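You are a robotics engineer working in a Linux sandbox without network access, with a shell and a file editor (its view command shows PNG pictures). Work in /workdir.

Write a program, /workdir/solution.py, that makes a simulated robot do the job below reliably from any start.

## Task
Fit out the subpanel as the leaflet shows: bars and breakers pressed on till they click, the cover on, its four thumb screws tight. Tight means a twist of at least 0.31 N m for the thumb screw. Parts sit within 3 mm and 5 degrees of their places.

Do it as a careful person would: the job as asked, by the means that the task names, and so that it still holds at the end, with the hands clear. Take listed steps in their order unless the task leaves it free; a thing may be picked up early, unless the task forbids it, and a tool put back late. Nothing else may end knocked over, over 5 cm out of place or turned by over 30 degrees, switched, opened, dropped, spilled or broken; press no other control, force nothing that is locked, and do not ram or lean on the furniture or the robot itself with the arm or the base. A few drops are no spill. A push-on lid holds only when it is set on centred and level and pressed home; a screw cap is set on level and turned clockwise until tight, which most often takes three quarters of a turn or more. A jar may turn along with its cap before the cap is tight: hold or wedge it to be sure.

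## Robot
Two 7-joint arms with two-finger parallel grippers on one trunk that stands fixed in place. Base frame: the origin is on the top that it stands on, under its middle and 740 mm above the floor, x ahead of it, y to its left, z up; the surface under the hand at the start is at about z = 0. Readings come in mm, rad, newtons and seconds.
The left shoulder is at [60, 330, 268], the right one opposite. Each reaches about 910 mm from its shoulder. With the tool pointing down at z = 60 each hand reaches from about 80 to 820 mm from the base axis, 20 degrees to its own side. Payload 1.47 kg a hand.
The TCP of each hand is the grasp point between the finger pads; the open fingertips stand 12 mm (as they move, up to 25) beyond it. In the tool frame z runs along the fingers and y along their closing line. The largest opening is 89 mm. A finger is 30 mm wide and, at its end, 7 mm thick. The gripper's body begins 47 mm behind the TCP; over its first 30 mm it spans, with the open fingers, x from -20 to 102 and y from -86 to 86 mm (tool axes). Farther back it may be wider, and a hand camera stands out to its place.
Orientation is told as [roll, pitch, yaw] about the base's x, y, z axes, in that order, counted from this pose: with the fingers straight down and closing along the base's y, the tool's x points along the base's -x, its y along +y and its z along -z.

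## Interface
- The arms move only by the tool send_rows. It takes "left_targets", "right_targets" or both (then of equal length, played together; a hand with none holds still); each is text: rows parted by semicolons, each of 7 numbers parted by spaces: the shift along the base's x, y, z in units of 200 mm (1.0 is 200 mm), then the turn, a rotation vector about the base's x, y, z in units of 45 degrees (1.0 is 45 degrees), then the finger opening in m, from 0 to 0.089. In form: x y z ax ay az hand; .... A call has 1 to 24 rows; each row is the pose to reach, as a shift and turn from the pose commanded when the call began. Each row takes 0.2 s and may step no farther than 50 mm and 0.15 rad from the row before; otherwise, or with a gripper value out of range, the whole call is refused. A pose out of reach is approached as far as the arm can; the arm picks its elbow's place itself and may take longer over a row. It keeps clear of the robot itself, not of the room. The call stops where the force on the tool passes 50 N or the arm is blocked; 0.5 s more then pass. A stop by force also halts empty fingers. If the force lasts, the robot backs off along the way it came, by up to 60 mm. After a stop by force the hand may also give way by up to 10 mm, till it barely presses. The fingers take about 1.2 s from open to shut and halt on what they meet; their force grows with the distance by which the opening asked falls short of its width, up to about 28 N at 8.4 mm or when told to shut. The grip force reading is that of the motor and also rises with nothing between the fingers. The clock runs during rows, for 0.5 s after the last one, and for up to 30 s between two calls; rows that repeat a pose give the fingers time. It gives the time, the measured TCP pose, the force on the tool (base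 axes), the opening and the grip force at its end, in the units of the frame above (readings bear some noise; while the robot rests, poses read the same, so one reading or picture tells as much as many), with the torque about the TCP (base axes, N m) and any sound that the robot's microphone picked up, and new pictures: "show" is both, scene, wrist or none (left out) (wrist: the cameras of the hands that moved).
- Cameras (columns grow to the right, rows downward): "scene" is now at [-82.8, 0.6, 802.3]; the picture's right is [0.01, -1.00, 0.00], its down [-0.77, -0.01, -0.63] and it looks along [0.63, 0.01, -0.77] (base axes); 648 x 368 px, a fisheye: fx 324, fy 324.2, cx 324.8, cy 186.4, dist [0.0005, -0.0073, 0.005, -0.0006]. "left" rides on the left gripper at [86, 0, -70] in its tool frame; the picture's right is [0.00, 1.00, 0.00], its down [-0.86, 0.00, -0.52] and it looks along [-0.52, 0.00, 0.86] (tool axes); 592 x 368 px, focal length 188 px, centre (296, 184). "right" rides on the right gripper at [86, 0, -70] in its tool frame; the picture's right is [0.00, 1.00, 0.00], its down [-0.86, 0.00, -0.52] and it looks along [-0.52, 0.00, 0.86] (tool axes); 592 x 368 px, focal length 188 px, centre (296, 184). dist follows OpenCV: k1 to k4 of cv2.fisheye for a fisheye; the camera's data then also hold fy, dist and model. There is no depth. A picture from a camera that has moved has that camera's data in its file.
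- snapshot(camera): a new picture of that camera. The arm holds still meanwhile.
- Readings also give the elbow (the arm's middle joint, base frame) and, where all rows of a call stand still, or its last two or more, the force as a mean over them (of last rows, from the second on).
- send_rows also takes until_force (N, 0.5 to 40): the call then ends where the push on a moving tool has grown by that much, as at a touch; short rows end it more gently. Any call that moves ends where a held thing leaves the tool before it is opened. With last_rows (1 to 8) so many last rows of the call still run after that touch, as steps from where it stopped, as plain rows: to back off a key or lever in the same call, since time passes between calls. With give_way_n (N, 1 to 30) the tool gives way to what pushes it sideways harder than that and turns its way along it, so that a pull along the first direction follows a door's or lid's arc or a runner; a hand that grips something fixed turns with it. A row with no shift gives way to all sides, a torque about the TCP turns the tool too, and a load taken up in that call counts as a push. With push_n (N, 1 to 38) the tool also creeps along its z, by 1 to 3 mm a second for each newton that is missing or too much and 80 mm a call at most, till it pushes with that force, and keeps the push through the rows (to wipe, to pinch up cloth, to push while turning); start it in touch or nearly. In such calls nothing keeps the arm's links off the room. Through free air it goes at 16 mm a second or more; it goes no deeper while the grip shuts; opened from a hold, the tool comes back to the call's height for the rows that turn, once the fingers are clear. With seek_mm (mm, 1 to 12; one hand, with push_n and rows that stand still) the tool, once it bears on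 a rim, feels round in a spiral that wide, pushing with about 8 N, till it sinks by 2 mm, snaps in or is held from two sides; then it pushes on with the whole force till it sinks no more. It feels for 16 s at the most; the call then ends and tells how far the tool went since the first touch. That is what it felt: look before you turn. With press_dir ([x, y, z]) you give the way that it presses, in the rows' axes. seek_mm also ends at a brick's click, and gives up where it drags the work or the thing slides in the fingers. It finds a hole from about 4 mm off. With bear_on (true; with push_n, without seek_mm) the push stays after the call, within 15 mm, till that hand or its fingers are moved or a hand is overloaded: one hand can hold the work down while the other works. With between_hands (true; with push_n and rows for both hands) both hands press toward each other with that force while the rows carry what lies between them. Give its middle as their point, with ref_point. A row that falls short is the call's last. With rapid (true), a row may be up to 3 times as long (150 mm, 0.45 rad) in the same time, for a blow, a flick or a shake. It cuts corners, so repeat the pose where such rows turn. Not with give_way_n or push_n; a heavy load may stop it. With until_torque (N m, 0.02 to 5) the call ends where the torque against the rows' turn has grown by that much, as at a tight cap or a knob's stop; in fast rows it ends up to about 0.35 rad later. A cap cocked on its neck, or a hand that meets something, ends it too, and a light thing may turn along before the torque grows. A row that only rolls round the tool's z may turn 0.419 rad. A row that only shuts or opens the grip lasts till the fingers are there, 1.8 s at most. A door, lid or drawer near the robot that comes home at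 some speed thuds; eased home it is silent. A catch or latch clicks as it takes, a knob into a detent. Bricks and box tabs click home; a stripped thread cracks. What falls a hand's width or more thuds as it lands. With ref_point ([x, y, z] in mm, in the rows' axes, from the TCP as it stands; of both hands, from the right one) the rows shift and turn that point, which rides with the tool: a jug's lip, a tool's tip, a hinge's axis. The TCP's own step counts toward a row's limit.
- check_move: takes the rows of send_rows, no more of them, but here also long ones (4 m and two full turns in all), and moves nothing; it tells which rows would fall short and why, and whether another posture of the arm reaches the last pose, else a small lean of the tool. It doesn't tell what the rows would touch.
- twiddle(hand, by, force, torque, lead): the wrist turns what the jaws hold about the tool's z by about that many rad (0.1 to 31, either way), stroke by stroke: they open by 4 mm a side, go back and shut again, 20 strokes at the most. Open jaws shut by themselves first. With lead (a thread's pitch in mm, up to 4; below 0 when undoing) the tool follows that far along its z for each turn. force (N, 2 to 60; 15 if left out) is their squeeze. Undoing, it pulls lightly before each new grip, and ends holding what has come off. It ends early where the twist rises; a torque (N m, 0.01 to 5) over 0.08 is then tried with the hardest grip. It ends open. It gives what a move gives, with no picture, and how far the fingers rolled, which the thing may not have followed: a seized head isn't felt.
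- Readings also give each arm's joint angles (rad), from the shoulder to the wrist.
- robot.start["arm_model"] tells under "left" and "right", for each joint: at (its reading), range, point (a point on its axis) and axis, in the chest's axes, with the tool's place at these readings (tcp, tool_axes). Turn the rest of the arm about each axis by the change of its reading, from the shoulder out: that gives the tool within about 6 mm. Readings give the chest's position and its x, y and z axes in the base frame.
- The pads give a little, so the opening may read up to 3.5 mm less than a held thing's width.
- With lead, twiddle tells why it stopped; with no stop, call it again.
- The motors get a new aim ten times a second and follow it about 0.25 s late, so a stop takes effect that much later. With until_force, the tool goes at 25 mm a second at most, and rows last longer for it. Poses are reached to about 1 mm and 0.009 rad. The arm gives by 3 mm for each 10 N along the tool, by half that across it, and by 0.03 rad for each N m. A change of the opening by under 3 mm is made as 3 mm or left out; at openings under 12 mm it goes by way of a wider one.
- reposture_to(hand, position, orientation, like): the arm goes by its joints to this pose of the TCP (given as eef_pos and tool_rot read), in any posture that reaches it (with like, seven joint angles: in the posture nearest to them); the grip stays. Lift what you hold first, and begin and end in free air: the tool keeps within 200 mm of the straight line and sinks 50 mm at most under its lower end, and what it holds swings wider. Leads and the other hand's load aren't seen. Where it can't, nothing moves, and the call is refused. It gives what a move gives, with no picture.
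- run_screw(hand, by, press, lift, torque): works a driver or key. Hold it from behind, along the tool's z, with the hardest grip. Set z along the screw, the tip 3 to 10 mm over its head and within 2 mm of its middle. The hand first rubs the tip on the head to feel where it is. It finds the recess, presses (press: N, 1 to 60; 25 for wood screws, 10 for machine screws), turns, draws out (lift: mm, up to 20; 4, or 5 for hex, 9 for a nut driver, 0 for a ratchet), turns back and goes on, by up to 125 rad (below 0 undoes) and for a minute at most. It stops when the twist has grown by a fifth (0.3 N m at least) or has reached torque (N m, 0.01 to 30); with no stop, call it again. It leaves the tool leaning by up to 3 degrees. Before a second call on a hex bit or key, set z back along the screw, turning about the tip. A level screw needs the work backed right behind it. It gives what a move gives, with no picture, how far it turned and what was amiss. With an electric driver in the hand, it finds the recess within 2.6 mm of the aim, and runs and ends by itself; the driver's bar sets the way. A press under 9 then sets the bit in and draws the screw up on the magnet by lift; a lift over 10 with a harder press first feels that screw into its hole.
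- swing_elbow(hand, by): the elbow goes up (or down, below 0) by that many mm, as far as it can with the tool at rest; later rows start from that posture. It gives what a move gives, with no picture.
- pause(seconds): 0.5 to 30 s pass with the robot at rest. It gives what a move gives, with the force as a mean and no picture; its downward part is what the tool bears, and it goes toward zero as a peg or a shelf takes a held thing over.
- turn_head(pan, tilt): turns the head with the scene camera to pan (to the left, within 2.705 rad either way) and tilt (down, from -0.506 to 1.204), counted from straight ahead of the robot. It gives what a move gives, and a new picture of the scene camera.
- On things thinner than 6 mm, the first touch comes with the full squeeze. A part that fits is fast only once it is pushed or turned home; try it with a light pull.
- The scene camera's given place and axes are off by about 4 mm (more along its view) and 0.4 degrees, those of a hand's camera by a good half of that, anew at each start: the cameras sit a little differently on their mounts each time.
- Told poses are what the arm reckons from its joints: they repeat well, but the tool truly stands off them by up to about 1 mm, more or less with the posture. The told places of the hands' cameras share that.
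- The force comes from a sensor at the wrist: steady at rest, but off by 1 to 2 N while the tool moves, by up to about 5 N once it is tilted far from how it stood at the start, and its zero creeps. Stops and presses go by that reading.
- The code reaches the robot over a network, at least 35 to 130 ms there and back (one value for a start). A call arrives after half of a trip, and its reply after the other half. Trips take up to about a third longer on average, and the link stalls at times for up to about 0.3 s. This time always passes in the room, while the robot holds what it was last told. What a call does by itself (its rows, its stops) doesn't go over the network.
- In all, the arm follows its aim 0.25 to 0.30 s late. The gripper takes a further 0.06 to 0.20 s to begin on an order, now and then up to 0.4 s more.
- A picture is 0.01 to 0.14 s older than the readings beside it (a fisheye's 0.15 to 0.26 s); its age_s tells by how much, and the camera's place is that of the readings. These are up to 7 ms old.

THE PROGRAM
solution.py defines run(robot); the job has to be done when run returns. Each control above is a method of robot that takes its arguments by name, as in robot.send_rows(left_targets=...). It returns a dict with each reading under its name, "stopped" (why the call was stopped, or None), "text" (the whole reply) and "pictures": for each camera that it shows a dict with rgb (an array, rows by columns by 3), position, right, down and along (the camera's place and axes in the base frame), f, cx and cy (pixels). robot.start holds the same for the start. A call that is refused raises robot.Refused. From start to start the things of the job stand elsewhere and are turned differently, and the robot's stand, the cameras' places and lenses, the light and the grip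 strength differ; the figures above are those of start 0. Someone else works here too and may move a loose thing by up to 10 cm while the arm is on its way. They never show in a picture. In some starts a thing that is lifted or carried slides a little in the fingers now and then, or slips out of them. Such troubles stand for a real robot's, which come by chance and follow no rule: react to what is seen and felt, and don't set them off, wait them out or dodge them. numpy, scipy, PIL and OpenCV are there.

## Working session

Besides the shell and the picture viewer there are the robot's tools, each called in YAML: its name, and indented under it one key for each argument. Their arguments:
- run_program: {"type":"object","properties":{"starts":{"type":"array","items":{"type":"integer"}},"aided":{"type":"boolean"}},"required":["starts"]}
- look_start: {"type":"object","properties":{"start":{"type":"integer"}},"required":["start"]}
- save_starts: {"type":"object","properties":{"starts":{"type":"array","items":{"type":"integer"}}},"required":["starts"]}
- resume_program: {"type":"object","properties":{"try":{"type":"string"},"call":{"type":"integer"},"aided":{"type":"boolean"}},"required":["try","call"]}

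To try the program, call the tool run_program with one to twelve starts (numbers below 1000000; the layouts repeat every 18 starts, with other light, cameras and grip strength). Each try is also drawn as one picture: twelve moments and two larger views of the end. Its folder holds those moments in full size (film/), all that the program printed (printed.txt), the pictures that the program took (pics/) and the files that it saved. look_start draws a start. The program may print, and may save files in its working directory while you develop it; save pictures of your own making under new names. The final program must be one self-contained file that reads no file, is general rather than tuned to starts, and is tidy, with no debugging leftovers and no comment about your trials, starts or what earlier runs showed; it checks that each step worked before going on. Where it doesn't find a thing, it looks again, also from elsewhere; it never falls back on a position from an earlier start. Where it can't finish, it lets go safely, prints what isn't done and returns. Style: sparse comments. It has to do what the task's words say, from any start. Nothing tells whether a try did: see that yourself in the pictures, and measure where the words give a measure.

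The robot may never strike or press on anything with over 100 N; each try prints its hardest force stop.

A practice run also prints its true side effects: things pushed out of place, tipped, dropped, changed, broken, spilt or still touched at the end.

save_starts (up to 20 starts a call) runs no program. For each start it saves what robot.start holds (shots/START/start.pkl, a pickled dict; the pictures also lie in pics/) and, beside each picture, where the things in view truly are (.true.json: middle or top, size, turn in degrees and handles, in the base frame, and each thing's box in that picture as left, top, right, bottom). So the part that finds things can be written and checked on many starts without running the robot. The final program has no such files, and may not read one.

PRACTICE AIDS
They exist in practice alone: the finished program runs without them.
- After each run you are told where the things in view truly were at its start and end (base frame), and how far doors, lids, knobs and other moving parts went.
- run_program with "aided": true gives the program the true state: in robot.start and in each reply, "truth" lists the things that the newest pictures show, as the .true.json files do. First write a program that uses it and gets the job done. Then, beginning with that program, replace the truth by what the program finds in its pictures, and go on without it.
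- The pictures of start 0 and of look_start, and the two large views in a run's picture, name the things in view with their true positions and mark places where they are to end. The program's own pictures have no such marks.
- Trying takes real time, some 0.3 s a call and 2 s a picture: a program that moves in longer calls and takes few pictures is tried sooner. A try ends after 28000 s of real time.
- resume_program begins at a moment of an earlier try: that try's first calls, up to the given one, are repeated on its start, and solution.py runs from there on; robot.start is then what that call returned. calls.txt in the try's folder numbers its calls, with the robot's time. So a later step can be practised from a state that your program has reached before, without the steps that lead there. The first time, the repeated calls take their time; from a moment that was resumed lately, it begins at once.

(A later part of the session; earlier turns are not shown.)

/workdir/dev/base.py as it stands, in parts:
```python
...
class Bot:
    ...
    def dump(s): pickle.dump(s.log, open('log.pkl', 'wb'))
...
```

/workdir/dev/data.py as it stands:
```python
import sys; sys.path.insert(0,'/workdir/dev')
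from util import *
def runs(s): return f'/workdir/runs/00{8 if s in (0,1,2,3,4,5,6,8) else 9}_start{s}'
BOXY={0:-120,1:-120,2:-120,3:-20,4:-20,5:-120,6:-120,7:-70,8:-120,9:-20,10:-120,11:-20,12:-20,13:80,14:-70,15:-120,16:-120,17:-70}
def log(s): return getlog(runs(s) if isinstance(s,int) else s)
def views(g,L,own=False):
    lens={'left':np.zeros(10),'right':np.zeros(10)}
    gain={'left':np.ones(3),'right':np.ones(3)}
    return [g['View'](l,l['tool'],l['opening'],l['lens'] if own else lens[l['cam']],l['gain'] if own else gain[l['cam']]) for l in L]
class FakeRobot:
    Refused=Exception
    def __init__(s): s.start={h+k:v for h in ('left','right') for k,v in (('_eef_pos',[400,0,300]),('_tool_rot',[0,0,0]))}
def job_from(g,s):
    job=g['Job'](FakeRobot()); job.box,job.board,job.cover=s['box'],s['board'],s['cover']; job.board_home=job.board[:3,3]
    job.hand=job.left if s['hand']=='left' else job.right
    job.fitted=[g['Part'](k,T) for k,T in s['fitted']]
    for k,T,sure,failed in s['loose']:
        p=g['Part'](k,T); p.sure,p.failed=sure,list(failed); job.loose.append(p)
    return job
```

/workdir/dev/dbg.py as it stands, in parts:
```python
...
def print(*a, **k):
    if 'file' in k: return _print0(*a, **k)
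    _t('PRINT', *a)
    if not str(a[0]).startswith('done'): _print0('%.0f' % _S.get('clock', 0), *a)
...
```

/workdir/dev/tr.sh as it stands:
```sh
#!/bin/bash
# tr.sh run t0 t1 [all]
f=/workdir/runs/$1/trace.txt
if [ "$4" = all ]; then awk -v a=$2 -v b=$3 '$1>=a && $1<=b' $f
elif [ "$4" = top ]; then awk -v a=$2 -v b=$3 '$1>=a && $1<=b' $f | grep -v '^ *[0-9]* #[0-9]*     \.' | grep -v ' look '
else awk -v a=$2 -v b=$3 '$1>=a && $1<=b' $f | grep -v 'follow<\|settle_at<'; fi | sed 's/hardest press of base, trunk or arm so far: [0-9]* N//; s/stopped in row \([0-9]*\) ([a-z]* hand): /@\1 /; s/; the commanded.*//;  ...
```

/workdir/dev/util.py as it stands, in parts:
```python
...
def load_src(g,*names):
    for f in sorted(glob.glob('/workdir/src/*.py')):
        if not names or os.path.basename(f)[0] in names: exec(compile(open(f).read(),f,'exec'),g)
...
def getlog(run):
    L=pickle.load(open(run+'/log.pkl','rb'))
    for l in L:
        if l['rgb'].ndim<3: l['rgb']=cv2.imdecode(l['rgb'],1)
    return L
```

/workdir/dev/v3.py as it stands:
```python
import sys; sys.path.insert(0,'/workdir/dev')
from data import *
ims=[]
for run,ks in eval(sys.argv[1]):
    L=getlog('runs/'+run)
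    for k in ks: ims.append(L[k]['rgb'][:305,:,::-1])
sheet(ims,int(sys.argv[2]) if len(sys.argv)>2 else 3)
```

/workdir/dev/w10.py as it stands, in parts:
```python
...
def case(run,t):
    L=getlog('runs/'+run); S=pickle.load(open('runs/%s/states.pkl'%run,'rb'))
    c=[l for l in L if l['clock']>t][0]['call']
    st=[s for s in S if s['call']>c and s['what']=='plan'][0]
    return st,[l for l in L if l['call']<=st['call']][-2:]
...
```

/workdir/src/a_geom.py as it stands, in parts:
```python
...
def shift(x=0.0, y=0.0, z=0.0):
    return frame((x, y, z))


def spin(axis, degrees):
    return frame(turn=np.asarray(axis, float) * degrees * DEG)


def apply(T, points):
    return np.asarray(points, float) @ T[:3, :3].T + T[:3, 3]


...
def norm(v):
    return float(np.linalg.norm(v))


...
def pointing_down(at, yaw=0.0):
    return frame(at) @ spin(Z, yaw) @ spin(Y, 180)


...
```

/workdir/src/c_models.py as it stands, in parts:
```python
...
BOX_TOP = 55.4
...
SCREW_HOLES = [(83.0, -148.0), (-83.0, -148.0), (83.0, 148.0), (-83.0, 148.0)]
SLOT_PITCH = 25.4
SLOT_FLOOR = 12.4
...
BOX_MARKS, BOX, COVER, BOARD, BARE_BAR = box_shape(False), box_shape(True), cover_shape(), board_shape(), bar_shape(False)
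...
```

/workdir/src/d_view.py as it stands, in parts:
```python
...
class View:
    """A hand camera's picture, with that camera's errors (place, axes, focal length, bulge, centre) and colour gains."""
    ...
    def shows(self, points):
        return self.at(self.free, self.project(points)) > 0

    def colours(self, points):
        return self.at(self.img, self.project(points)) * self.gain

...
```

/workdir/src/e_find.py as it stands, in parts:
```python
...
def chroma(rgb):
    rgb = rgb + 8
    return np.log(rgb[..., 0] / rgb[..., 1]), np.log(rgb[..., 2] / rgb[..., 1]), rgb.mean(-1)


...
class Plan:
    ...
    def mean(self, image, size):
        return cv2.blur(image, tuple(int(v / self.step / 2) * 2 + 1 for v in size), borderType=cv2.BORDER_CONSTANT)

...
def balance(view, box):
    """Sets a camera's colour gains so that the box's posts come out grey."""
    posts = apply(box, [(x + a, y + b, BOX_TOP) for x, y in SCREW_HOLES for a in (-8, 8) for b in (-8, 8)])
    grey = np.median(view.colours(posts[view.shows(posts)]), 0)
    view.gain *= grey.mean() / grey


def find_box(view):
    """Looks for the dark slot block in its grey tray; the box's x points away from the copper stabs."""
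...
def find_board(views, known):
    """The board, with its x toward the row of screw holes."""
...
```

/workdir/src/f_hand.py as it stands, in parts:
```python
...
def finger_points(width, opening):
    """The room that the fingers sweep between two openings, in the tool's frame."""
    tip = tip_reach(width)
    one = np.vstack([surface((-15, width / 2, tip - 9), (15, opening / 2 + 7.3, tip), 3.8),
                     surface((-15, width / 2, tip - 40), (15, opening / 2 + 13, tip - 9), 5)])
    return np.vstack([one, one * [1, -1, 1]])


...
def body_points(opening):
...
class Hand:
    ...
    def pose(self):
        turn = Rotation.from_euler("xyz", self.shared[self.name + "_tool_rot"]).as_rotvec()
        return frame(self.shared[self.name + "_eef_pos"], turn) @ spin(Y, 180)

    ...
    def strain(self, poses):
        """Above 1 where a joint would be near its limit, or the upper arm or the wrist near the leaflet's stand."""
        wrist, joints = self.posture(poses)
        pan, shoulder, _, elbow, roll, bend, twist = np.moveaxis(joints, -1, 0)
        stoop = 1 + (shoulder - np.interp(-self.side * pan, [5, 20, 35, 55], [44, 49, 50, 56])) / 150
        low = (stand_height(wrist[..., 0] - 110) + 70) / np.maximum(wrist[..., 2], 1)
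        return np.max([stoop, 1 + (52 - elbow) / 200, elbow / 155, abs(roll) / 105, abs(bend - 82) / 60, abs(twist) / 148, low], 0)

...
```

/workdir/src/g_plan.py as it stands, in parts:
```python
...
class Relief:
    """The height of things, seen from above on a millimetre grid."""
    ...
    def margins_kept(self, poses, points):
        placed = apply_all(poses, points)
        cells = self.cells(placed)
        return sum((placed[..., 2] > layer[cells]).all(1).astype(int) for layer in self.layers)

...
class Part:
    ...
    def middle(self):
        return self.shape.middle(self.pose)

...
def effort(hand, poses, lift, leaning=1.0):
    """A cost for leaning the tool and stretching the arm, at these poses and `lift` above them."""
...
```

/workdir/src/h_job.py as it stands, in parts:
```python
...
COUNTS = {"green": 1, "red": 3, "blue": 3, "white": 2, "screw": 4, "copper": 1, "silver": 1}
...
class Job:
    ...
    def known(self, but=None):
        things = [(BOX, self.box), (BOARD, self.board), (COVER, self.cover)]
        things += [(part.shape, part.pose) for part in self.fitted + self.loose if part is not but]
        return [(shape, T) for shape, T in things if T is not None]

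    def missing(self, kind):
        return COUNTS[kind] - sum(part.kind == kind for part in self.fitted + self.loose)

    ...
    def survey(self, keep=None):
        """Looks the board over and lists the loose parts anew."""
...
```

View /workdir/v/m.png

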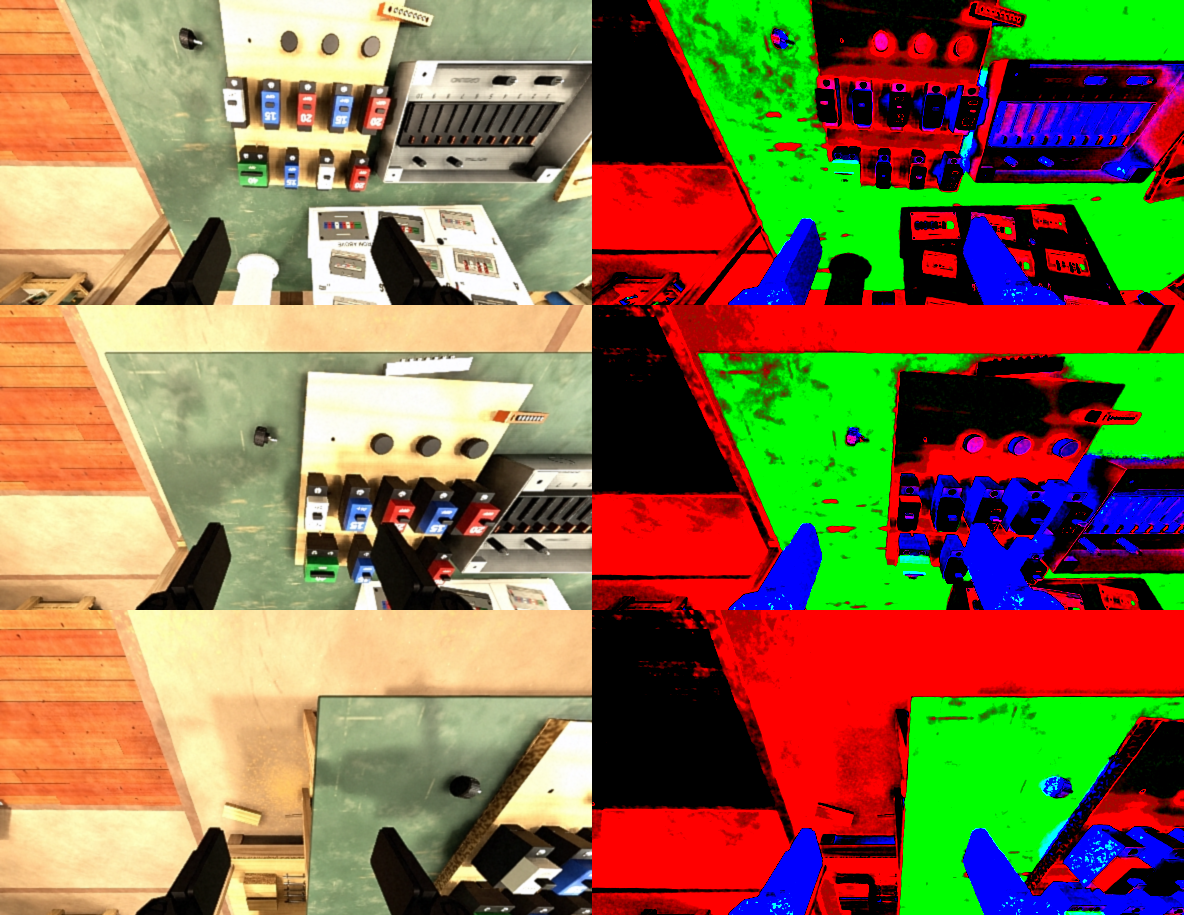

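```bash
cd /workdir && cat > dev/x2.py <<'EOF'
import sys,glob; sys.path.insert(0,'/workdir/dev')
from data import *
load_src(globals())
seen={}
for d in sorted(glob.glob('runs/0*/states.pkl')):
    run=d.split('/')[1]; seen[int(run.split('start')[1])]=run
out=[]
for st,run in sorted(seen.items()):
    L=pickle.load(open('runs/%s/log.pkl'%run,'rb')); S=pickle.load(open('runs/%s/states.pkl'%run,'rb'))
    if not S or S[0].get('box') is None: continue
    box=S[0]['box']; row=[]
    for cam in ('left','right'):
        ls=[l for l in L if 'calibrate' in l['tag'] and l['cam']==cam][:1]
        if not ls: continue
        l=ls[0]; l['rgb']=cv2.imdecode(l['rgb'],1); v=View(l,l['tool'],l['opening'],S[0]['lens'][cam=='right'],np.ones(3))
        def med(P):
            P=apply(box,P); P=P[v.shows(P)]; c=np.median(v.colours(P),0); r,b,li=chroma(c); return '%3.0f %5.2f %5.2f'%(li,r,b)
        posts=[(x+a,y+b,BOX_TOP) for x,y in SCREW_HOLES for a in (-8,8) for b in (-8,8)]
        floor=[(x,y,4.4) for x in (55,60,65,70) for y in range(20,110,8)]
        block=[(x,(n-4.5)*SLOT_PITCH+y,SLOT_FLOOR) for n in range(10) for x in (0,10,20) for y in (-6,6)]
        mat=[(x,y,0) for x in (-125,-120) for y in range(-120,121,10)]
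        row.append(' | '.join(map(med,(posts,floor,block,mat))))
    print('%3d'%st,'  ||  '.join(row))
EOF
python3 dev/x2.py
```

```text
  0 195  0.04 -0.07 | 147  0.07 -0.08 |  43  0.17 -0.12 |  96  0.06 -0.08  ||  191  0.07 -0.08 | 145  0.09 -0.09 |  45  0.20 -0.13 | 106  0.08 -0.09
  1 154  0.08 -0.08 | 115  0.10 -0.08 |  25  0.23 -0.18 |  56  0.10 -0.10  ||  157  0.08 -0.08 | 120  0.09 -0.08 |  27  0.21 -0.17 |  62  0.12 -0.10
  2 193  0.04 -0.07 | 163  0.07 -0.09 |  62  0.13 -0.14 | 100  0.06 -0.11  ||  203  0.01 -0.06 | 173  0.03 -0.08 |  67  0.09 -0.12 | 107  0.03 -0.09
  3 177  0.01 -0.09 | 142  0.02 -0.11 |  42  0.11 -0.16 |  74  0.04 -0.13  ||  202  0.04 -0.09 | 158  0.05 -0.12 |  45  0.15 -0.16 |  85  0.08 -0.13
  4 214  0.06 -0.04 | 190  0.09 -0.06 |  73  0.16 -0.10 | 115  0.08 -0.07  ||  185  0.03 -0.05 | 160  0.06 -0.06 |  64  0.13 -0.10 | 103  0.04 -0.07
  5 202  0.05 -0.07 | 162  0.08 -0.10 |  57  0.18 -0.17 | 100  0.08 -0.09  ||  185  0.07 -0.07 | 147  0.09 -0.10 |  51  0.19 -0.16 |  93  0.07 -0.10
  6 166 -0.01 -0.04 | 125 -0.02 -0.05 |  21  0.09 -0.15 |  76 -0.03 -0.04  ||  182  0.02 -0.04 | 142  0.02 -0.05 |  24  0.11 -0.13 |  89  0.01 -0.03
  7 183 -0.05  0.00 | 143 -0.02 -0.03 |  45  0.07 -0.08 | 102 -0.05  0.00  ||  196 -0.00 -0.01 | 150  0.04 -0.03 |  46  0.15 -0.10 | 106  0.00 -0.01
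  8 190  0.05 -0.02 | 146  0.05 -0.02 |  33  0.17 -0.09 |  70  0.04 -0.01  ||  183  0.03 -0.03 | 146  0.04 -0.02 |  32  0.16 -0.13 |  69  0.01 -0.02
  9 195  0.05 -0.09 | 181  0.06 -0.10 |  68  0.13 -0.17 | 108  0.07 -0.12  ||  222  0.04 -0.09 | 193  0.06 -0.10 |  78  0.12 -0.14 | 125  0.07 -0.13
 11 182  0.04 -0.05 | 147  0.09 -0.11 |  45  0.22 -0.16 | 106  0.05 -0.06  ||  186  0.04 -0.07 | 144  0.10 -0.12 |  45  0.21 -0.18 | 105  0.06 -0.05
 12 180 -0.00 -0.07 | 143  0.02 -0.09 |  37  0.12 -0.15 |  66  0.04 -0.11  ||  206  0.05 -0.09 | 161  0.07 -0.11 |  42  0.17 -0.18 |  81  0.10 -0.12
 13 206  0.08 -0.10 | 166  0.11 -0.12 |  45  0.22 -0.21 |  71  0.11 -0.15  ||  185  0.04 -0.09 | 147  0.06 -0.12 |  39  0.17 -0.19 |  69  0.04 -0.05
 14 155  0.06 -0.13 | 124  0.10 -0.17 |  42  0.20 -0.25 |  72  0.11 -0.17  ||  171  0.05 -0.13 | 131  0.08 -0.16 |  45  0.18 -0.26 |  81  0.08 -0.19
 15 199  0.04 -0.03 | 156  0.08 -0.05 |  56  0.19 -0.10 |  92  0.08 -0.06  ||  185  0.04 -0.04 | 148  0.09 -0.06 |  54  0.17 -0.12 |  88  0.08 -0.08
 16 165  0.01 -0.06 | 120  0.02 -0.07 |  36  0.11 -0.14 |  69  0.02 -0.09  ||  181  0.04 -0.08 | 134  0.05 -0.08 |  39  0.15 -0.16 |  73  0.03 -0.08
 17 214 -0.00 -0.05 | 184  0.02 -0.08 |  69  0.11 -0.15 | 107  0.05 -0.14  ||  203  0.04 -0.06 | 175  0.06 -0.11 |  69  0.16 -0.19 | 117  0.08 -0.16
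100 174  0.05 -0.07 | 126  0.07 -0.08 |  36  0.19 -0.17 |  65  0.09 -0.09  ||  159  0.05 -0.07 | 120  0.06 -0.07 |  33  0.17 -0.19 |  63  0.08 -0.11
101 165  0.05 -0.07 | 139  0.07 -0.12 |  42  0.16 -0.17 |  78  0.05 -0.08  ||  168  0.07 -0.09 | 126  0.09 -0.13 |  41  0.18 -0.20 |  83  0.05 -0.10
103 189 -0.01 -0.02 | 154  0.03 -0.04 |  49  0.09 -0.11 |  88 -0.00 -0.01  ||  177  0.02 -0.05 | 141  0.05 -0.07 |  43  0.15 -0.12 |  83  0.04 -0.06
104 171  0.04 -0.06 | 131  0.04 -0.06 |  30  0.16 -0.18 |  71  0.00 -0.04  ||  168  0.05 -0.06 | 126  0.07 -0.07 |  31  0.20 -0.15 |  75  0.05 -0.04
105 205 -0.03  0.03 | 160 -0.03  0.04 |  46  0.07 -0.04 |  86 -0.01  0.04  ||  199 -0.00  0.00 | 161 -0.00  0.03 |  46  0.09 -0.03 |  89  0.02  0.02
106 194 -0.01 -0.04 | 150  0.02 -0.06 |  51  0.13 -0.13 |  95  0.01 -0.04  ||  187 -0.01 -0.03 | 146  0.01 -0.04 |  48  0.09 -0.12 |  89 -0.00 -0.04
107 175 -0.00 -0.05 | 140  0.02 -0.07 |  37  0.14 -0.15 |  79  0.01 -0.09  ||  198  0.03 -0.08 | 156  0.04 -0.08 |  41  0.14 -0.17 |  84  0.05 -0.12
108 186  0.06 -0.07 | 145  0.09 -0.10 |  50  0.18 -0.17 |  94  0.08 -0.09  ||  194  0.04 -0.07 | 155  0.06 -0.10 |  54  0.17 -0.16 | 105  0.05 -0.09
109 183  0.04 -0.05 | 144  0.06 -0.07 |  44  0.19 -0.15 |  71  0.09 -0.12  ||  201  0.02 -0.06 | 165  0.04 -0.06 |  49  0.16 -0.14 |  84  0.08 -0.12
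110 229 -0.02 -0.04 | 193  0.01 -0.07 |  70  0.08 -0.14 | 118 -0.00 -0.07  ||  187  0.03 -0.05 | 150  0.05 -0.07 |  52  0.13 -0.14 |  87  0.05 -0.10
113 174  0.05 -0.07 | 137  0.07 -0.09 |  50  0.17 -0.15 |  87  0.05 -0.10  ||  211  0.05 -0.05 | 165  0.08 -0.08 |  60  0.17 -0.15 | 107  0.05 -0.09
115 189  0.03 -0.06 | 156  0.05 -0.07 |  49  0.14 -0.11 |  83  0.06 -0.10  ||  185  0.03 -0.07 | 149  0.05 -0.08 |  47  0.13 -0.12 |  83  0.06 -0.09
117 202  0.05 -0.12 | 168  0.09 -0.16 |  57  0.17 -0.25 |  95  0.10 -0.17  ||  213 -0.06 -0.07 | 174 -0.02 -0.11 |  60  0.05 -0.20 | 103 -0.01 -0.12
118 199  0.04 -0.06 | 156  0.08 -0.08 |  55  0.17 -0.13 |  99  0.06 -0.06  ||  200  0.06 -0.08 | 158  0.08 -0.10 |  55  0.18 -0.15 | 101  0.06 -0.12
119 173  0.06 -0.07 | 141  0.10 -0.08 |  47  0.23 -0.14 |  91  0.09 -0.09  ||  183  0.07 -0.07 | 146  0.10 -0.09 |  48  0.22 -0.13 |  98  0.10 -0.07
122 188  0.03 -0.04 | 147  0.05 -0.05 |  38  0.14 -0.15 |  91  0.04 -0.04  ||  213 -0.02 -0.02 | 164 -0.02 -0.03 |  44  0.07 -0.10 | 107 -0.03 -0.01
124 262  0.00 -0.01 | 245  0.04 -0.12 |  94  0.13 -0.16 | 153  0.07 -0.14  ||  221  0.06 -0.09 | 193  0.08 -0.12 |  74  0.18 -0.16 | 120  0.11 -0.15
125 177  0.02 -0.06 | 143  0.05 -0.07 |  50  0.15 -0.13 |  93  0.03 -0.07  ||  198  0.02 -0.05 | 160  0.05 -0.08 |  55  0.14 -0.14 | 101  0.05 -0.09
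126 161  0.07 -0.12 | 125  0.10 -0.14 |  34  0.21 -0.27 |  61  0.13 -0.19  ||  177  0.05 -0.12 | 139  0.08 -0.15 |  39  0.19 -0.23 |  68  0.11 -0.23
127 173  0.06 -0.10 | 132  0.10 -0.14 |  44  0.19 -0.19 |  79  0.09 -0.13  ||  174  0.08 -0.11 | 134  0.11 -0.14 |  46  0.21 -0.19 |  86  0.10 -0.15
130 145  0.03 -0.07 | 113  0.07 -0.07 |  32  0.16 -0.13 |  73  0.03 -0.08  ||  146  0.13 -0.09 | 106  0.15 -0.10 |  32  0.25 -0.16 |  69  0.12 -0.10
```

```bash
cd /workdir && cat > dev/x3.py <<'EOF'
import sys,glob; sys.path.insert(0,'/workdir/dev')
from data import *
for d in sorted(glob.glob('runs/029*/log.pkl'))+sorted(glob.glob('runs/022*/log.pkl')):
    L=getlog(d[:-8]); row=[]
    for cam in ('left','right'):
        m=[(l['rgb'].mean(),(l['rgb'].max(2)>=250).mean()*100) for l in L if l['cam']==cam]
        row.append('%s %s'%(np.percentile([a for a,b in m],[0,10,50,90,100]).round().astype(int),np.percentile([b for a,b in m],[50,100]).round().astype(int)))
    print(d[14:-8],*row)
EOF
python3 dev/x3.py; cat dev/w10.py; cat dev/w11.py
```

```text
110 [ 93 107 128 145 160] [ 9 38] [ 76  83  99 115 126] [ 0 10]
113 [ 72  83 106 122 137] [ 0 18] [ 82  93 110 129 143] [ 3 25]
115 [ 58  93 105 120 143] [ 1 23] [ 71  88 100 114 135] [ 1 21]
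117 [ 76  83  96 121 135] [ 4 33] [ 76  84 106 119 130] [4 8]
118 [ 78  96 113 124 144] [ 0 32] [ 84 100 117 132 145] [ 6 26]
119 [ 68  79  94 110 120] [0 8] [ 84  86  99 117 129] [0 3]
122 [ 73  80  91 109 126] [0 0] [ 97 110 120 131 141] [ 3 11]
124 [113 133 142 152 160] [38 45] [ 99 101 105 112 115] [11 12]
125 [ 76  89 103 127 139] [ 0 17] [ 87  91 111 125 137] [ 2 14]
126 [ 65  71  81 100 118] [0 3] [ 65  77  95 114 122] [ 0 17]
127 [ 65  73  88 108 120] [0 2] [ 75  82  93 105 118] [0 6]
130 [ 52  67  87 100 116] [0 1] [60 67 79 98 99] [0 0]
0 [ 73  85 101 120 127] [0 7] [ 84  91 103 125 134] [ 5 20]
10 [ 78  80  93 102 105] [0 3] [64 66 71 83 89] [0 0]
12 [ 72  78  96 118 128] [0 2] [ 84 104 124 135 143] [ 9 24]
13 [ 76  83 101 118 136] [ 7 35] [ 69  83  99 113 130] [ 1 20]
15 [ 72  86 106 124 137] [ 0 11] [ 87  92 104 124 137] [ 1 12]
5 [ 76  95 117 135 154] [ 6 37] [ 89  90 101 130 138] [ 0 22]
6 [ 61  73  87 113 121] [0 3] [ 58  79  90 108 128] [ 1 11]
8 [ 73  77  96 107 112] [2 7] [81 82 86 92 92] [0 0]
import sys; sys.path.insert(0,'/workdir/dev')
from data import *
load_src(globals())
def case(run,t):
    L=getlog('runs/'+run); S=pickle.load(open('runs/%s/states.pkl'%run,'rb'))
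    c=[l for l in L if l['clock']>t][0]['call']
    st=[s for s in S if s['call']>c and s['what']=='plan'][0]
    return st,[l for l in L if l['call']<=st['call']][-2:]
if __name__=='__main__':
    ims=[]
    for run,t in eval(sys.argv[1]):
        st,ls=case(run,t); k,T=st['loose'][st['part']][:2]
        print(run,k,apply(inv(st['box']),SHAPES[k].middle(T)).round(),'z',(inv(st['box'])@T)[:3,2],'x',(inv(st['box'])@T)[:3,0])
        ims+=[draw(globals(),v,[(SHAPES[k],T)],2,(180,150)) for v in views(globals(),ls,True)]
    sheet(ims,4)
import sys,time; sys.path.insert(0,'/workdir/dev')
from w10 import *
import w10
G=vars(w10)
CASES=[('028_start100',697),('028_start101',1338),('028_start105',513),('028_start108',261),('028_start109',2040),('028_start101',89),('028_start103',300),('028_start100',200)]
if os.path.exists('v/cases.pkl'): ST=pickle.load(open('v/cases.pkl','rb'))
else: ST=[case(*c)[0] for c in CASES]; pickle.dump(ST,open('v/cases.pkl','wb'))
if __name__=='__main__':
  for st in ST:
    job=job_from(G,st); part=job.loose[st['part']]; here=Relief(job.known(but=part)); own=Relief([(part.shape,part.pose)])
    hand=job.left; rows={}
    for grasps,costs,width in part.grasps():
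        picks=part.pose@grasps
        e=effort(hand,picks[1:2],80)[0]
        f=here.margins_kept(picks,finger_points(width,width+6)); b=here.margins_kept(picks,body_points(width+6))
        c1=own.margins_kept(picks, np.vstack([finger_points(width + 12, width + 12), body_points(width)])) >= 2
        c2=np.array([not part.shape.holds(apply(grasp, finger_points(width + 2, width + 6)), 0.5).any() for grasp in grasps])
        r=rows.setdefault(width,np.zeros(7,int)); r+=[len(f),np.isfinite(e)*len(f),(f>=1).sum(),(b>=4).sum(),c1.sum(),c2.sum(),((f>=1)&(b>=4)&c1&c2&np.isfinite(e)).sum()]
    t=time.time(); m=job.plan(part,st['goal'])
    print(part.kind,part.middle.round(),{w:r.tolist() for w,r in rows.items()},m and round(m.cost),'%.0fs'%(time.time()-t))
```

```bash
cd /workdir && ls -d runs/*start16 runs/*start106 runs/*start124; grep -h "PLAN\|PUSH\|INSTALL" runs/02[02]_start16/trace.txt runs/028_start106/trace.txt 2>/dev/null| head -14 | cut -c1-200; cat > dev/x4.py <<'EOF'
import sys,time; sys.path.insert(0,'/workdir/dev')
from w10 import *
import w10
G=vars(w10)
st,ls=case('029_start124',135)
job=job_from(G,st); part=job.loose[st['part']]; here=Relief(job.known(but=part)); own=Relief([(part.shape,part.pose)])
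print(part.pose, job.board)
for hand in job.hands:
    rows={}
    for grasps,costs,width in part.grasps():
        picks=part.pose@grasps
        e=effort(hand,picks[1:2],100)[0]
        f=here.margins_kept(picks,finger_points(width,width+6)); b=here.margins_kept(picks,body_points(width+6))
        r=rows.setdefault(tuple(abs(picks[0][:3,1]).round(1)),np.zeros(5,int)); r+=[len(f),np.isfinite(e)*len(f),(f>=1).sum(),(b>=4).sum(),((f>=1)&(b>=4)&np.isfinite(e)).sum()]
    print(hand.name,rows)
for y in (185,215,300,400):
  print(y,[round(float(job.left.strain(pointing_down((x,y,z),180))),2) for x in (660,680,703) for z in (30,130)])
im=(here.height[200:700,900:1600]*3).clip(0,255).astype(np.uint8); im=np.dstack([im,im,np.maximum(im,(own.height[200:700,900:1600]>0)*255).astype(np.uint8)])
cv2.imwrite('v/m.png',im[::-1,::-1])
EOF
python3 dev/x4.py
```

```text
runs/009_start16
runs/019_start16
runs/020_start16
runs/028_start106
runs/029_start124
  50 #37 INSTALL silver [-72.   45.   29.6]
  69 #41 PLAN none silver [708.3 185.3   5.9] tilt 90 yaw 0.4 cpu 1.5
  69 #41 PUSH silver
  69 #41 PLAN none silver [706.8 215.3   5.9] tilt 90 yaw 0.4 cpu 1.6
  69 #41 PLAN none silver [708.3 185.3   5.9] tilt 90 yaw 0.4 cpu 1.5
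  69 #41 PLAN silver [708.3 185.3   5.9] tilt 90 yaw 0.4 -> [403.8 397.9  45.8] tilt 90 yaw 105.0 left cost 333 w 12 op 18 rel 22 g [25.1 31.4  5.8] leans 22 68 cpu 0.9
 123 #61 PLAN silver [708.4 185.5   5.9] tilt 90 yaw 179.3 -> [461.4 432.9   5.9] tilt 90 yaw -75.0 left cost 455 w 12 op 18 rel 22 g [ 24.5 -39.8   5.8] leans 15 15 cpu 1.4
 123 #61 PUSH silver
 123 #61 PLAN none silver [706.8 215.5   5.9] tilt 90 yaw 179.3 cpu 1.3
 123 #61 PLAN silver [710.1 155.6   5.9] tilt 90 yaw 179.3 -> [454.9 441.4  45.8] tilt 90 yaw 60.0 left cost 417 w 12 op 18 rel 22 g [ 23.5 -10.5   5.8] leans 45 45 cpu 1.2
 123 #61 PLAN none silver [705.8 235.5   5.9] tilt 90 yaw 179.3 cpu 1.4
 123 #61 PLAN silver [711.1 135.6   5.9] tilt 90 yaw 179.3 -> [454.3 440.   45.8] tilt 90 yaw 75.0 left cost 371 w 12 op 18 rel 22 g [24.1  3.4  5.8] leans 38 52 cpu 1.1
 123 #61 PLAN none silver [704.1 265.4   5.9] tilt 90 yaw 179.3 cpu 1.5
 123 #61 PLAN silver [712.8 105.6   5.9] tilt 90 yaw 179.3 -> [454.3 440.   45.8] tilt 90 yaw 75.0 left cost 361 w 12 op 18 rel 22 g [25.2 17.7  5.8] leans 30 60 cpu 0.9
[[ -0.    -0.05   1.   696.97]
 [  0.     1.     0.05 184.26]
 [ -1.     0.    -0.     5.9 ]
 [  0.     0.     0.     1.  ]] [[  1.     0.06   0.   529.01]
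 [ -0.06   1.     0.   199.45]
 [  0.     0.     1.     0.  ]
 [  0.     0.     0.     1.  ]]
left {(np.float64(1.0), np.float64(0.0), np.float64(0.0)): array([5320, 2240,    0, 3135,    0])}
right {(np.float64(1.0), np.float64(0.0), np.float64(0.0)): array([5320,    0,    0, 3135,    0])}
185 [0.97, 0.91, 0.99, 0.94, 1.02, 0.97]
215 [0.96, 0.9, 0.98, 0.93, 1.02, 0.96]
300 [0.95, 0.89, 0.98, 0.92, 1.01, 0.95]
400 [0.97, 0.91, 1.0, 0.94, 1.03, 0.98]
```

View /workdir/v/m.png

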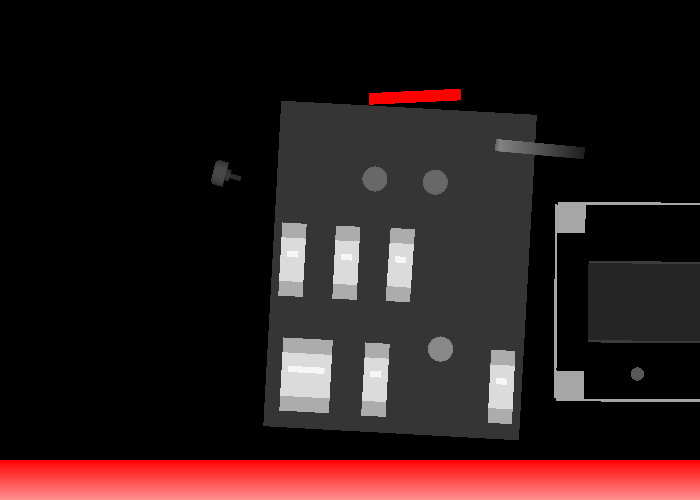

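```bash
cd /workdir && dev/tr.sh 020_start16 60 330 top | grep -v "fit \|found" | cut -c1-170 | head -30; dev/tr.sh 028_start106 40 330 top | grep -v "fit \|found" | cut -c1-170 | grep "PLAN\|PUSH\|PRINT\|SURVEY" | head -20; python3 - <<'EOF'
import json,glob
for s in (16,7,10):
    f=sorted(glob.glob('/workdir/shots/%d/pics/*scene*.true.json'%s))
    d=json.load(open(f[0])); d=d if isinstance(d,list) else d.get('things',d)
    print(s,[(t['name'],t.get('centre'),t.get('size')) for t in d if not any(w in t['name'] for w in ('breaker','screw'))])
EOF
```

```text
 69 #41 INSPECT silver [703.1 185.5 5.9] -> [708.3 185.3 5.9] tilt 90 yaw 0.4 cpu 1
 69 #41 PLAN none silver [708.3 185.3 5.9] tilt 90 yaw 0.4 cpu 1.5
 69 #41 PUSH silver
 69 #41 PLAN none silver [706.8 215.3 5.9] tilt 90 yaw 0.4 cpu 1.6
 69 #41 PLAN none silver [708.3 185.3 5.9] tilt 90 yaw 0.4 cpu 1.5
 69 #41 PLAN silver [708.3 185.3 5.9] tilt 90 yaw 0.4 -> [403.8 397.9 45.8] tilt 90 yaw 105.0 left cost 333 w 12 op 18 rel 22 g [25.1 31.4 5.8] leans 22 68 cpu 0.9
 108 #57 SURVEY cpu 11 board [519.9 198.5 0 ] tilt 0 yaw -1.7
 108 #57 silver [708.3 185.3 5.9] tilt 90 yaw 0.4
 108 #57 green [415.2 290.2 17.7] tilt 0 yaw -1.9
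 108 #57 red [522.7 90.8 17.7] tilt 0 yaw -1.3
 108 #57 red [526.5 198.6 17.7] tilt 0 yaw -1.5
 108 #57 red [407.1 94.1 17.7] tilt 0 yaw -0.9
 108 #57 blue [411.8 220.5 17.7] tilt 0 yaw -2.0
 108 #57 blue [528.6 252.3 17.7] tilt 0 yaw -1.9
 108 #57 blue [524.4 144.7 17.7] tilt 0 yaw -1.9
 108 #57 white [530.8 306.3 17.7] tilt 0 yaw -1.8
 108 #57 white [409.5 157.3 17.7] tilt 0 yaw -1.7
 108 #57 screw [611 225.6 6.7] tilt 0 yaw -0.4
 108 #57 screw [607.3 106.5 6.7] tilt 0 yaw 1.6
 108 #57 screw [609.2 166.2 6.7] tilt 0 yaw -0.0
 108 #57 screw [626.7 399.2 12.6] tilt 90 yaw -91.8
 108 #57 copper [646 61.6 16 ] tilt 20 yaw 0.5
 123 #61 INSPECT silver [702.5 185 5.9] -> [708.4 185.5 5.9] tilt 90 yaw 179.3 cpu 1
 123 #61 PLAN silver [708.4 185.5 5.9] tilt 90 yaw 179.3 -> [461.4 432.9 5.9] tilt 90 yaw -75.0 left cost 455 w 12 op 18 rel 22 g [ 24.5 -39.8 5.8] leans 15 15 cpu 1.4
 123 #61 PUSH silver
 123 #61 PLAN none silver [706.8 215.5 5.9] tilt 90 yaw 179.3 cpu 1.3
 123 #61 PLAN silver [710.1 155.6 5.9] tilt 90 yaw 179.3 -> [454.9 441.4 45.8] tilt 90 yaw 60.0 left cost 417 w 12 op 18 rel 22 g [ 23.5 -10.5 5.8] leans 45 45 cpu 1.2
 123 #61 PLAN none silver [705.8 235.5 5.9] tilt 90 yaw 179.3 cpu 1.4
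 123 #61 PLAN silver [711.1 135.6 5.9] tilt 90 yaw 179.3 -> [454.3 440 45.8] tilt 90 yaw 75.0 left cost 371 w 12 op 18 rel 22 g [24.1 3.4 5.8] leans 38 52 cpu 1.1
 123 #61 PLAN none silver [704.1 265.4 5.9] tilt 90 yaw 179.3 cpu 1.5
 51 #39 SURVEY cpu 11 board [529.4 198.1 0 ] tilt 0 yaw -2.5
 51 #39 PRINT done: finding the box and the parts
 75 #47 PLAN none silver [708 186.3 5.9] tilt 90 yaw 13.0 cpu 1.1
 75 #47 PUSH silver
 75 #47 PLAN silver [708 186.3 5.9] tilt 90 yaw 13.0 -> [403.8 397.4 45.8] tilt 90 yaw 105.0 left cost 331 w 12 op 18 rel 22 g [25.1 31.4 5.8] leans 22 68 cpu 0.6
 110 #63 SURVEY cpu 8 board [518.4 199.1 0 ] tilt 0 yaw -0.9
 134 #71 PLAN none silver [696.9 185.8 5 ] tilt 80 yaw 1.5 cpu 1.4
 134 #71 PUSH silver
 134 #71 PLAN none silver [695.2 215.7 5 ] tilt 80 yaw 1.5 cpu 1.4
 134 #71 PLAN none silver [698.6 155.8 5 ] tilt 80 yaw 1.5 cpu 1.4
 134 #71 PLAN none silver [694 235.7 5 ] tilt 80 yaw 1.5 cpu 1.5
 134 #71 PLAN none silver [699.8 135.9 5 ] tilt 80 yaw 1.5 cpu 1.3
 134 #71 PLAN none silver [692.3 265.7 5 ] tilt 80 yaw 1.5 cpu 1.4
 134 #71 PLAN none silver [701.5 105.9 5 ] tilt 80 yaw 1.5 cpu 1.2
 134 #71 PLAN none silver [690 305.6 5 ] tilt 80 yaw 1.5 cpu 1.3
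 134 #71 PRINT silver: there is no room to grasp it; trying again
 156 #75 PLAN none silver [708.6 185.2 7.5] tilt 98 yaw -160.5 cpu 1.3
 156 #75 PUSH silver
 156 #75 PLAN none silver [706.7 215.2 7.5] tilt 98 yaw -160.5 cpu 1.3
 156 #75 PLAN silver [710.6 155.3 7.5] tilt 98 yaw -160.5 -> [459.9 433.5 5.9] tilt 90 yaw -75.0 left cost 268 w 12 op 18 rel 22 g [23.6 -9 5.8] leans 9 7 cpu 1.1
16 [('dead front cover', [501.0, -557.0, 37.0], [330.0, 200.0, 40.0]), ('neutral bar', [704.0, 185.0, 6.0], [92.0, 12.0, 12.0]), ('ground bar', [652.0, 60.0, 23.0], [92.0, 12.0, 12.0])]
7 [('dead front cover', [385.0, -485.0, 38.0], [330.0, 200.0, 40.0]), ('neutral bar', [636.0, 339.0, 24.0], [92.0, 12.0, 12.0]), ('ground bar', [634.0, 232.0, 24.0], [92.0, 12.0, 12.0])]
10 [('dead front cover', [546.0, -510.0, 34.0], [330.0, 200.0, 40.0]), ('neutral bar', [655.0, 269.0, 24.0], [92.0, 12.0, 12.0]), ('ground bar', [688.0, 118.0, 6.0], [92.0, 12.0, 12.0])]
```

```bash
cd /workdir && dev/tr.sh 020_start16 69 95 all | cut -c1-200 | sed 's/ J .*//' | head -14; echo; dev/tr.sh 020_start16 123 420 top | grep -v "fit \|found\|PLAN none" | grep "PLAN\|PUSH\|PRINT\|SURVEY\|INSTALL" | cut -c1-170 | tail -n +5 | head -16; echo;  dev/tr.sh 028_start106 150 900 top | grep "PUSH\|PRINT\|SURVEY\|INSTALL\|DROP" | head -12; python3 dev/v3.py "[('020_start16',[11,12,20,21])]" 2
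```

```text
 69 #40  l swing<travel<view_from<close_views [702.9 185.8 130.1] ln [0 0] yaw -180 F [-0.1 0.2 -0.3] op 88.8
 69 #41 look 17 l view_from<close_views<inspect<locate
 69 #41 INSPECT silver [703.1 185.5 5.9] -> [708.3 185.3 5.9] tilt 90 yaw 0.4 cpu 1
 69 #41 PLAN none silver [708.3 185.3 5.9] tilt 90 yaw 0.4 cpu 1.5
 69 #41 PUSH silver
 69 #41 PLAN none silver [706.8 215.3 5.9] tilt 90 yaw 0.4 cpu 1.6
 69 #41 PLAN none silver [708.3 185.3 5.9] tilt 90 yaw 0.4 cpu 1.5
 69 #41 PLAN silver [708.3 185.3 5.9] tilt 90 yaw 0.4 -> [403.8 397.9 45.8] tilt 90 yaw 105.0 left cost 333 w 12 op 18 rel 22 g [25.1 31.4 5.8] leans 22 68 cpu 0.9
 81 #42  l swing<travel<push_free<bring_nearer [714.9 276.9 128.1] ln [0 0] yaw -93 F [ 0.1 -0.2 0 ] op 88.8
 83 #43  l grip<travel<push_free<bring_nearer [714.9 277.1 128.8] ln [0 0] yaw -93 F [-0.3 0.2 -0.2] op 0.0
 86 #44  l ease_to<travel<push_free<bring_nearer [714.5 277.5 72.4] ln [0 0] yaw -93 F [0.1 0.2 0.1] op 0.0
 91 #45  l ease_to<push_free<bring_nearer [714.6 277 34.2] ln [0 0] yaw -93 F [-0.3 0 -0.1] op 0.0
 94 #46  l push_free<bring_nearer [693.1 279.2 37.1] ln [ 0 -1] yaw -93 F [7.2 1.2 0.8] op 0.0
 94 #47  l push_free<bring_nearer [693.5 278.6 35.3] ln [0 0] yaw -93 F [2.4 0.6 1.3] op 0.0

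 123 #61 PLAN silver [712.8 105.6 5.9] tilt 90 yaw 179.3 -> [454.3 440 45.8] tilt 90 yaw 75.0 left cost 361 w 12 op 18 rel 22 g [25.2 17.7 5.8] leans 30 60 cpu 0.9
 123 #61 PLAN silver [702 305.4 5.9] tilt 90 yaw 179.3 -> [461.4 432.9 5.9] tilt 90 yaw -75.0 left cost 376 w 12 op 24 rel 22 g [22.2 38 5.8] leans 0 0 cpu 1.2
 123 #61 PLAN silver [708.4 185.5 5.9] tilt 90 yaw 179.3 -> [480.8 412.9 5.9] tilt 90 yaw -75.0 left cost 455 w 12 op 18 rel 22 g [ 24.5 -39.8 5.8] leans 15 15 cpu 1.4
 123 #61 PLAN silver [708.4 185.5 5.9] tilt 90 yaw 179.3 -> [394.1 399.1 45.8] tilt 90 yaw 90.0 left cost 328 w 12 op 24 rel 22 g [25.1 31.4 5.8] leans 22 68 cpu 0.8
 166 #73 PLAN silver [712.5 112 5.9] tilt 90 yaw 25.9 -> [454.3 440 45.8] tilt 90 yaw 75.0 left cost 362 w 12 op 18 rel 22 g [24.4 34.2 5.8] leans 30 60 cpu 0.7
 166 #73 PUSH silver
 166 #73 PLAN silver [711.1 141.9 5.9] tilt 90 yaw 25.9 -> [454.3 440 45.8] tilt 90 yaw 75.0 left cost 372 w 12 op 18 rel 22 g [24.1 3.4 5.8] leans 38 52 cpu 1.2
 166 #73 PLAN silver [714 82 5.9] tilt 90 yaw 25.9 -> [454.3 440 45.8] tilt 90 yaw 75.0 left cost 367 w 12 op 18 rel 22 g [25.2 34.7 5.8] leans 30 60 cpu 0.7
 166 #73 PLAN silver [710.1 161.9 5.9] tilt 90 yaw 25.9 -> [454.9 441.4 45.8] tilt 90 yaw 60.0 left cost 421 w 12 op 18 rel 22 g [ 23.5 -10.5 5.8] leans 45 45 cpu 1.2
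 166 #73 PLAN silver [715 62 5.9] tilt 90 yaw 25.9 -> [454.3 440 45.8] tilt 90 yaw 75.0 left cost 377 w 12 op 18 rel 22 g [25.2 34.7 5.8] leans 30 60 cpu 0.8
 166 #73 PLAN silver [708.6 191.9 5.9] tilt 90 yaw 25.9 -> [461.4 432.9 5.9] tilt 90 yaw -75.0 left cost 453 w 12 op 18 rel 22 g [ 24.5 -39.8 5.8] leans 15 15 cpu 1.4
 166 #73 PLAN silver [716.5 32.1 5.9] tilt 90 yaw 25.9 -> [454.3 440 45.8] tilt 90 yaw 75.0 left cost 388 w 12 op 24 rel 22 g [25.2 34.7 5.8] leans 30 60 cpu 0.7
 166 #73 PLAN silver [712.5 112 5.9] tilt 90 yaw 25.9 -> [413.7 377 45.8] tilt 90 yaw 105.0 left cost 356 w 12 op 18 rel 22 g [24.2 31 5.8] leans 23 68 cpu 0.8
 166 #73 PLAN silver [712.5 112 5.9] tilt 90 yaw 25.9 -> [394.1 399.1 45.8] tilt 90 yaw 90.0 left cost 345 w 12 op 24 rel 22 g [25.1 31.4 5.8] leans 23 68 cpu 0.8
 228 #99 PLAN silver [464.2 431.7 45.8] tilt 90 yaw -105.8 -> [461.4 432.9 45.8] tilt 90 yaw -165.0 left cost 175 w 12 op 24 rel 22 g [-2.4 35 5.8] leans 7 7 cpu 0.8
 266 #121 PLAN silver [461.5 432.9 45.8] tilt 90 yaw -167.1 -> [425.6 -74.8 29.6] tilt 0 yaw -0.1 left cost 31 w 12 op 24 rel 17 g [ 0 7.9 22.7] leans 53 38 cpu 1.0

 156 #75 PUSH silver
 203 #91 PUSH silver
 305 #132 PRINT silver: it does not go into its place; trying again
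 389 #177 DROP silver rise [478.3 445.9 97.9]
 389 #177 PRINT silver: harness drop; trying again
 496 #236 PRINT done: silver bar
 496 #236 INSTALL copper [ 74 -45 29.6]
 553 #268 PRINT done: copper bar
 553 #268 INSTALL white [ 0 38.1 14.2]
 580 #281 DROP white travel [477.3 32.7 171.1]
 580 #281 PRINT white: harness drop; trying again
 650 #302 SURVEY cpu 16 board [518.9 198.6 0 ] tilt 0 yaw -1.1
```

View /workdir/v/m.png

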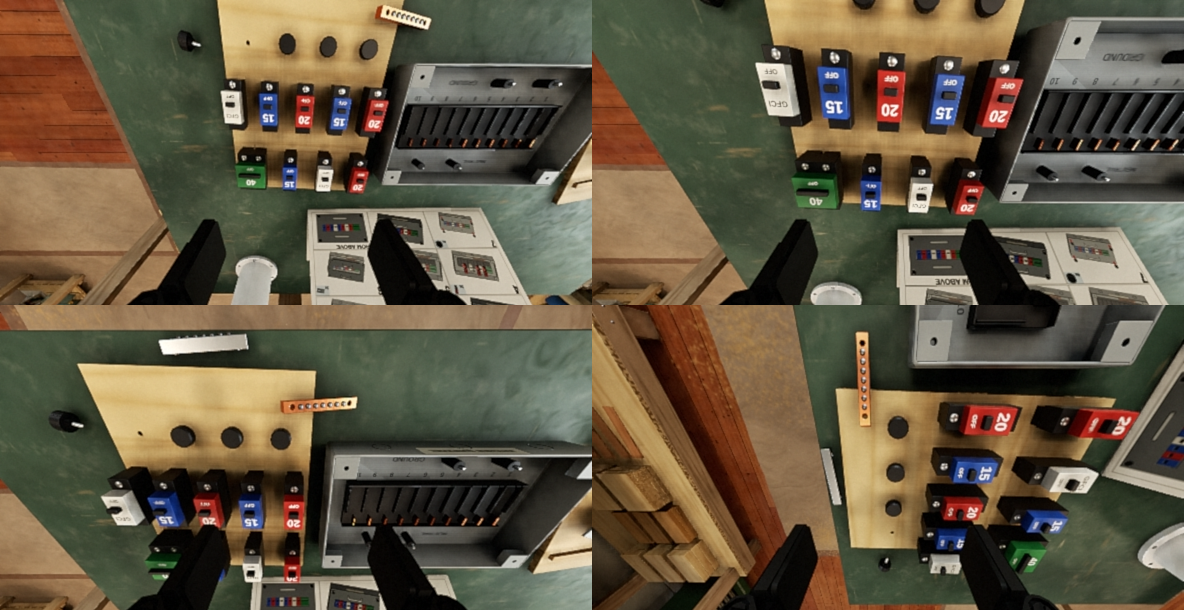

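```bash
cd /workdir && cat > dev/mksurv.py <<'EOF'
import sys,glob; sys.path.insert(0,'/workdir/dev')
from data import *
seen={}
for d in sorted(glob.glob('runs/0*/states.pkl')):
    run=d.split('/')[1]
    if run>='019': seen[int(run.split('start')[1])]=run
D=[]
for st,run in sorted(seen.items()):
    L=pickle.load(open('runs/%s/log.pkl'%run,'rb')); S=pickle.load(open('runs/%s/states.pkl'%run,'rb'))
    if not S or S[0].get('box') is None or not L[0].get('truth'): continue
    prep=[l for l in L if l['call']<=S[0]['call']]
    if sum('survey' in l['tag'] for l in prep)!=4: continue
    D.append(dict(st=st,run=run,L=prep,s=S[0]))
pickle.dump(D,open('v/surv.pkl','wb')); print(len(D),[(d['st'],int(d['s']['board'][0,3]),int(d['s']['board'][1,3]-d['s']['box'][1,3])) for d in D])
EOF
python3 dev/mksurv.py; cat > dev/x5.py <<'EOF'
# survey regression: x5.py exposure [starts]
import sys,os; sys.path.insert(0,'/workdir/dev')
from data import *
from multiprocessing import Pool
load_src(globals())
exec(os.environ.get('PATCH',''))
D=pickle.load(open('v/surv.pkl','rb')); K=float(sys.argv[1])
NAME=dict(screw='thumb',copper='ground',silver='neutral',green='double')
def one(d):
    job=Job(FakeRobot()); s=d['s']; L=[dict(l) for l in d['L'] if l['cam']=='left']
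    for l in L: l['rgb']=(cv2.imdecode(l['rgb'],1)*K).clip(0,255).astype(np.uint8)
    h=job.left; h.lens[:]=s['lens'][0]
    V=[View(l,l['tool'],l['opening'],h.lens,h.gain) for l in L]
    lens=h.lens.copy(); h.lens[:]=0; box=find_box(V[0]); h.lens[:]=lens
    out='' if box is not None and abs(box-s['box']).max()<12 and abs(box-s['box'])[:3,:3].max()<.1 else ' BOX'
    job.box=s['box']
    cal=[v for v,l in zip(V,L) if 'calibrate' in l['tag']]
    balance(cal if 'views' in balance.__code__.co_varnames[:1] else cal[0],job.box)
    sv=[v for v,l in zip(V,L) if 'survey' in l['tag']]
    job.board=find_board([v for v,l in zip(V,L) if l['tag']=='view_from<prepare'],job.known())
    true=s['board'] if d['st']!=124 else shift(529,199.4)@spin(Z,-3.2)
    if job.board is None or norm((job.board-true)[:3,3])>6: out+=' BOARD%s'%(None if job.board is None else job.board[:2,3].round())
    if job.board is None: return d['st'],out
    if len(sys.argv)>3: return d['st'],out
    it=iter(sv); job.view_from=lambda *a:next(it)
    job.survey()
    tr=[(t['name'],np.array(t['centre'])) for l in L if 'survey' in l['tag'] for t in l['truth']]
    for p in job.loose:
        e=min([norm(p.middle-c) for n,c in tr if n.startswith(NAME[p.kind]) ] if p.kind in NAME else [norm(p.middle-c) for n,c in tr if 'breaker' in n],default=99)
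        if e>8: out+=' !%s%s'%(p.kind,p.middle.round().astype(int))
    out+=''.join(' -%s'%k*job.missing(k) for k in COUNTS)
    return d['st'],out
if __name__=='__main__':
    sel=eval(sys.argv[2]) if len(sys.argv)>2 else None
    with Pool(2) as p: R=p.map(one,[d for d in D if not sel or d['st'] in sel],1)
    print(K,len(R),' | '.join('%d%s'%r for r in R if r[1]))
EOF
time python3 dev/x5.py 1
```

```text
38 [(0, 511, 328), (1, 518, 321), (2, 522, 327), (3, 520, 317), (4, 511, 325), (5, 512, 324), (6, 493, 338), (7, 483, 343), (8, 476, 322), (9, 513, 325), (11, 512, 324), (12, 503, 316), (13, 498, 338), (14, 511, 323), (15, 497, 314), (16, 529, 318), (17, 509, 322), (100, 513, 324), (101, 511, 323), (103, 499, 338), (104, 512, 324), (105, 498, 314), (106, 529, 317), (107, 509, 323), (108, 511, 328), (109, 519, 321), (110, 522, 327), (113, 513, 324), (115, 483, 342), (117, 512, 323), (118, 513, 324), (119, 511, 324), (122, 513, 324), (124, 603, 314), (125, 508, 323), (126, 510, 328), (127, 517, 320), (130, 512, 324)]
1.0 38 6 -copper | 16 !screw[626 385  13] | 17 BOARD[554. 252.] | 110 -red | 124 !red[429  96  50] !screw[508  60  13] !copper[637 608  13] !silver[692 588  46] -red -blue -white -screw | 125 !silver[693 629  46] | 127 -silver
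real	4m41.063s
user	8m37.704s
sys	0m1.266s
```

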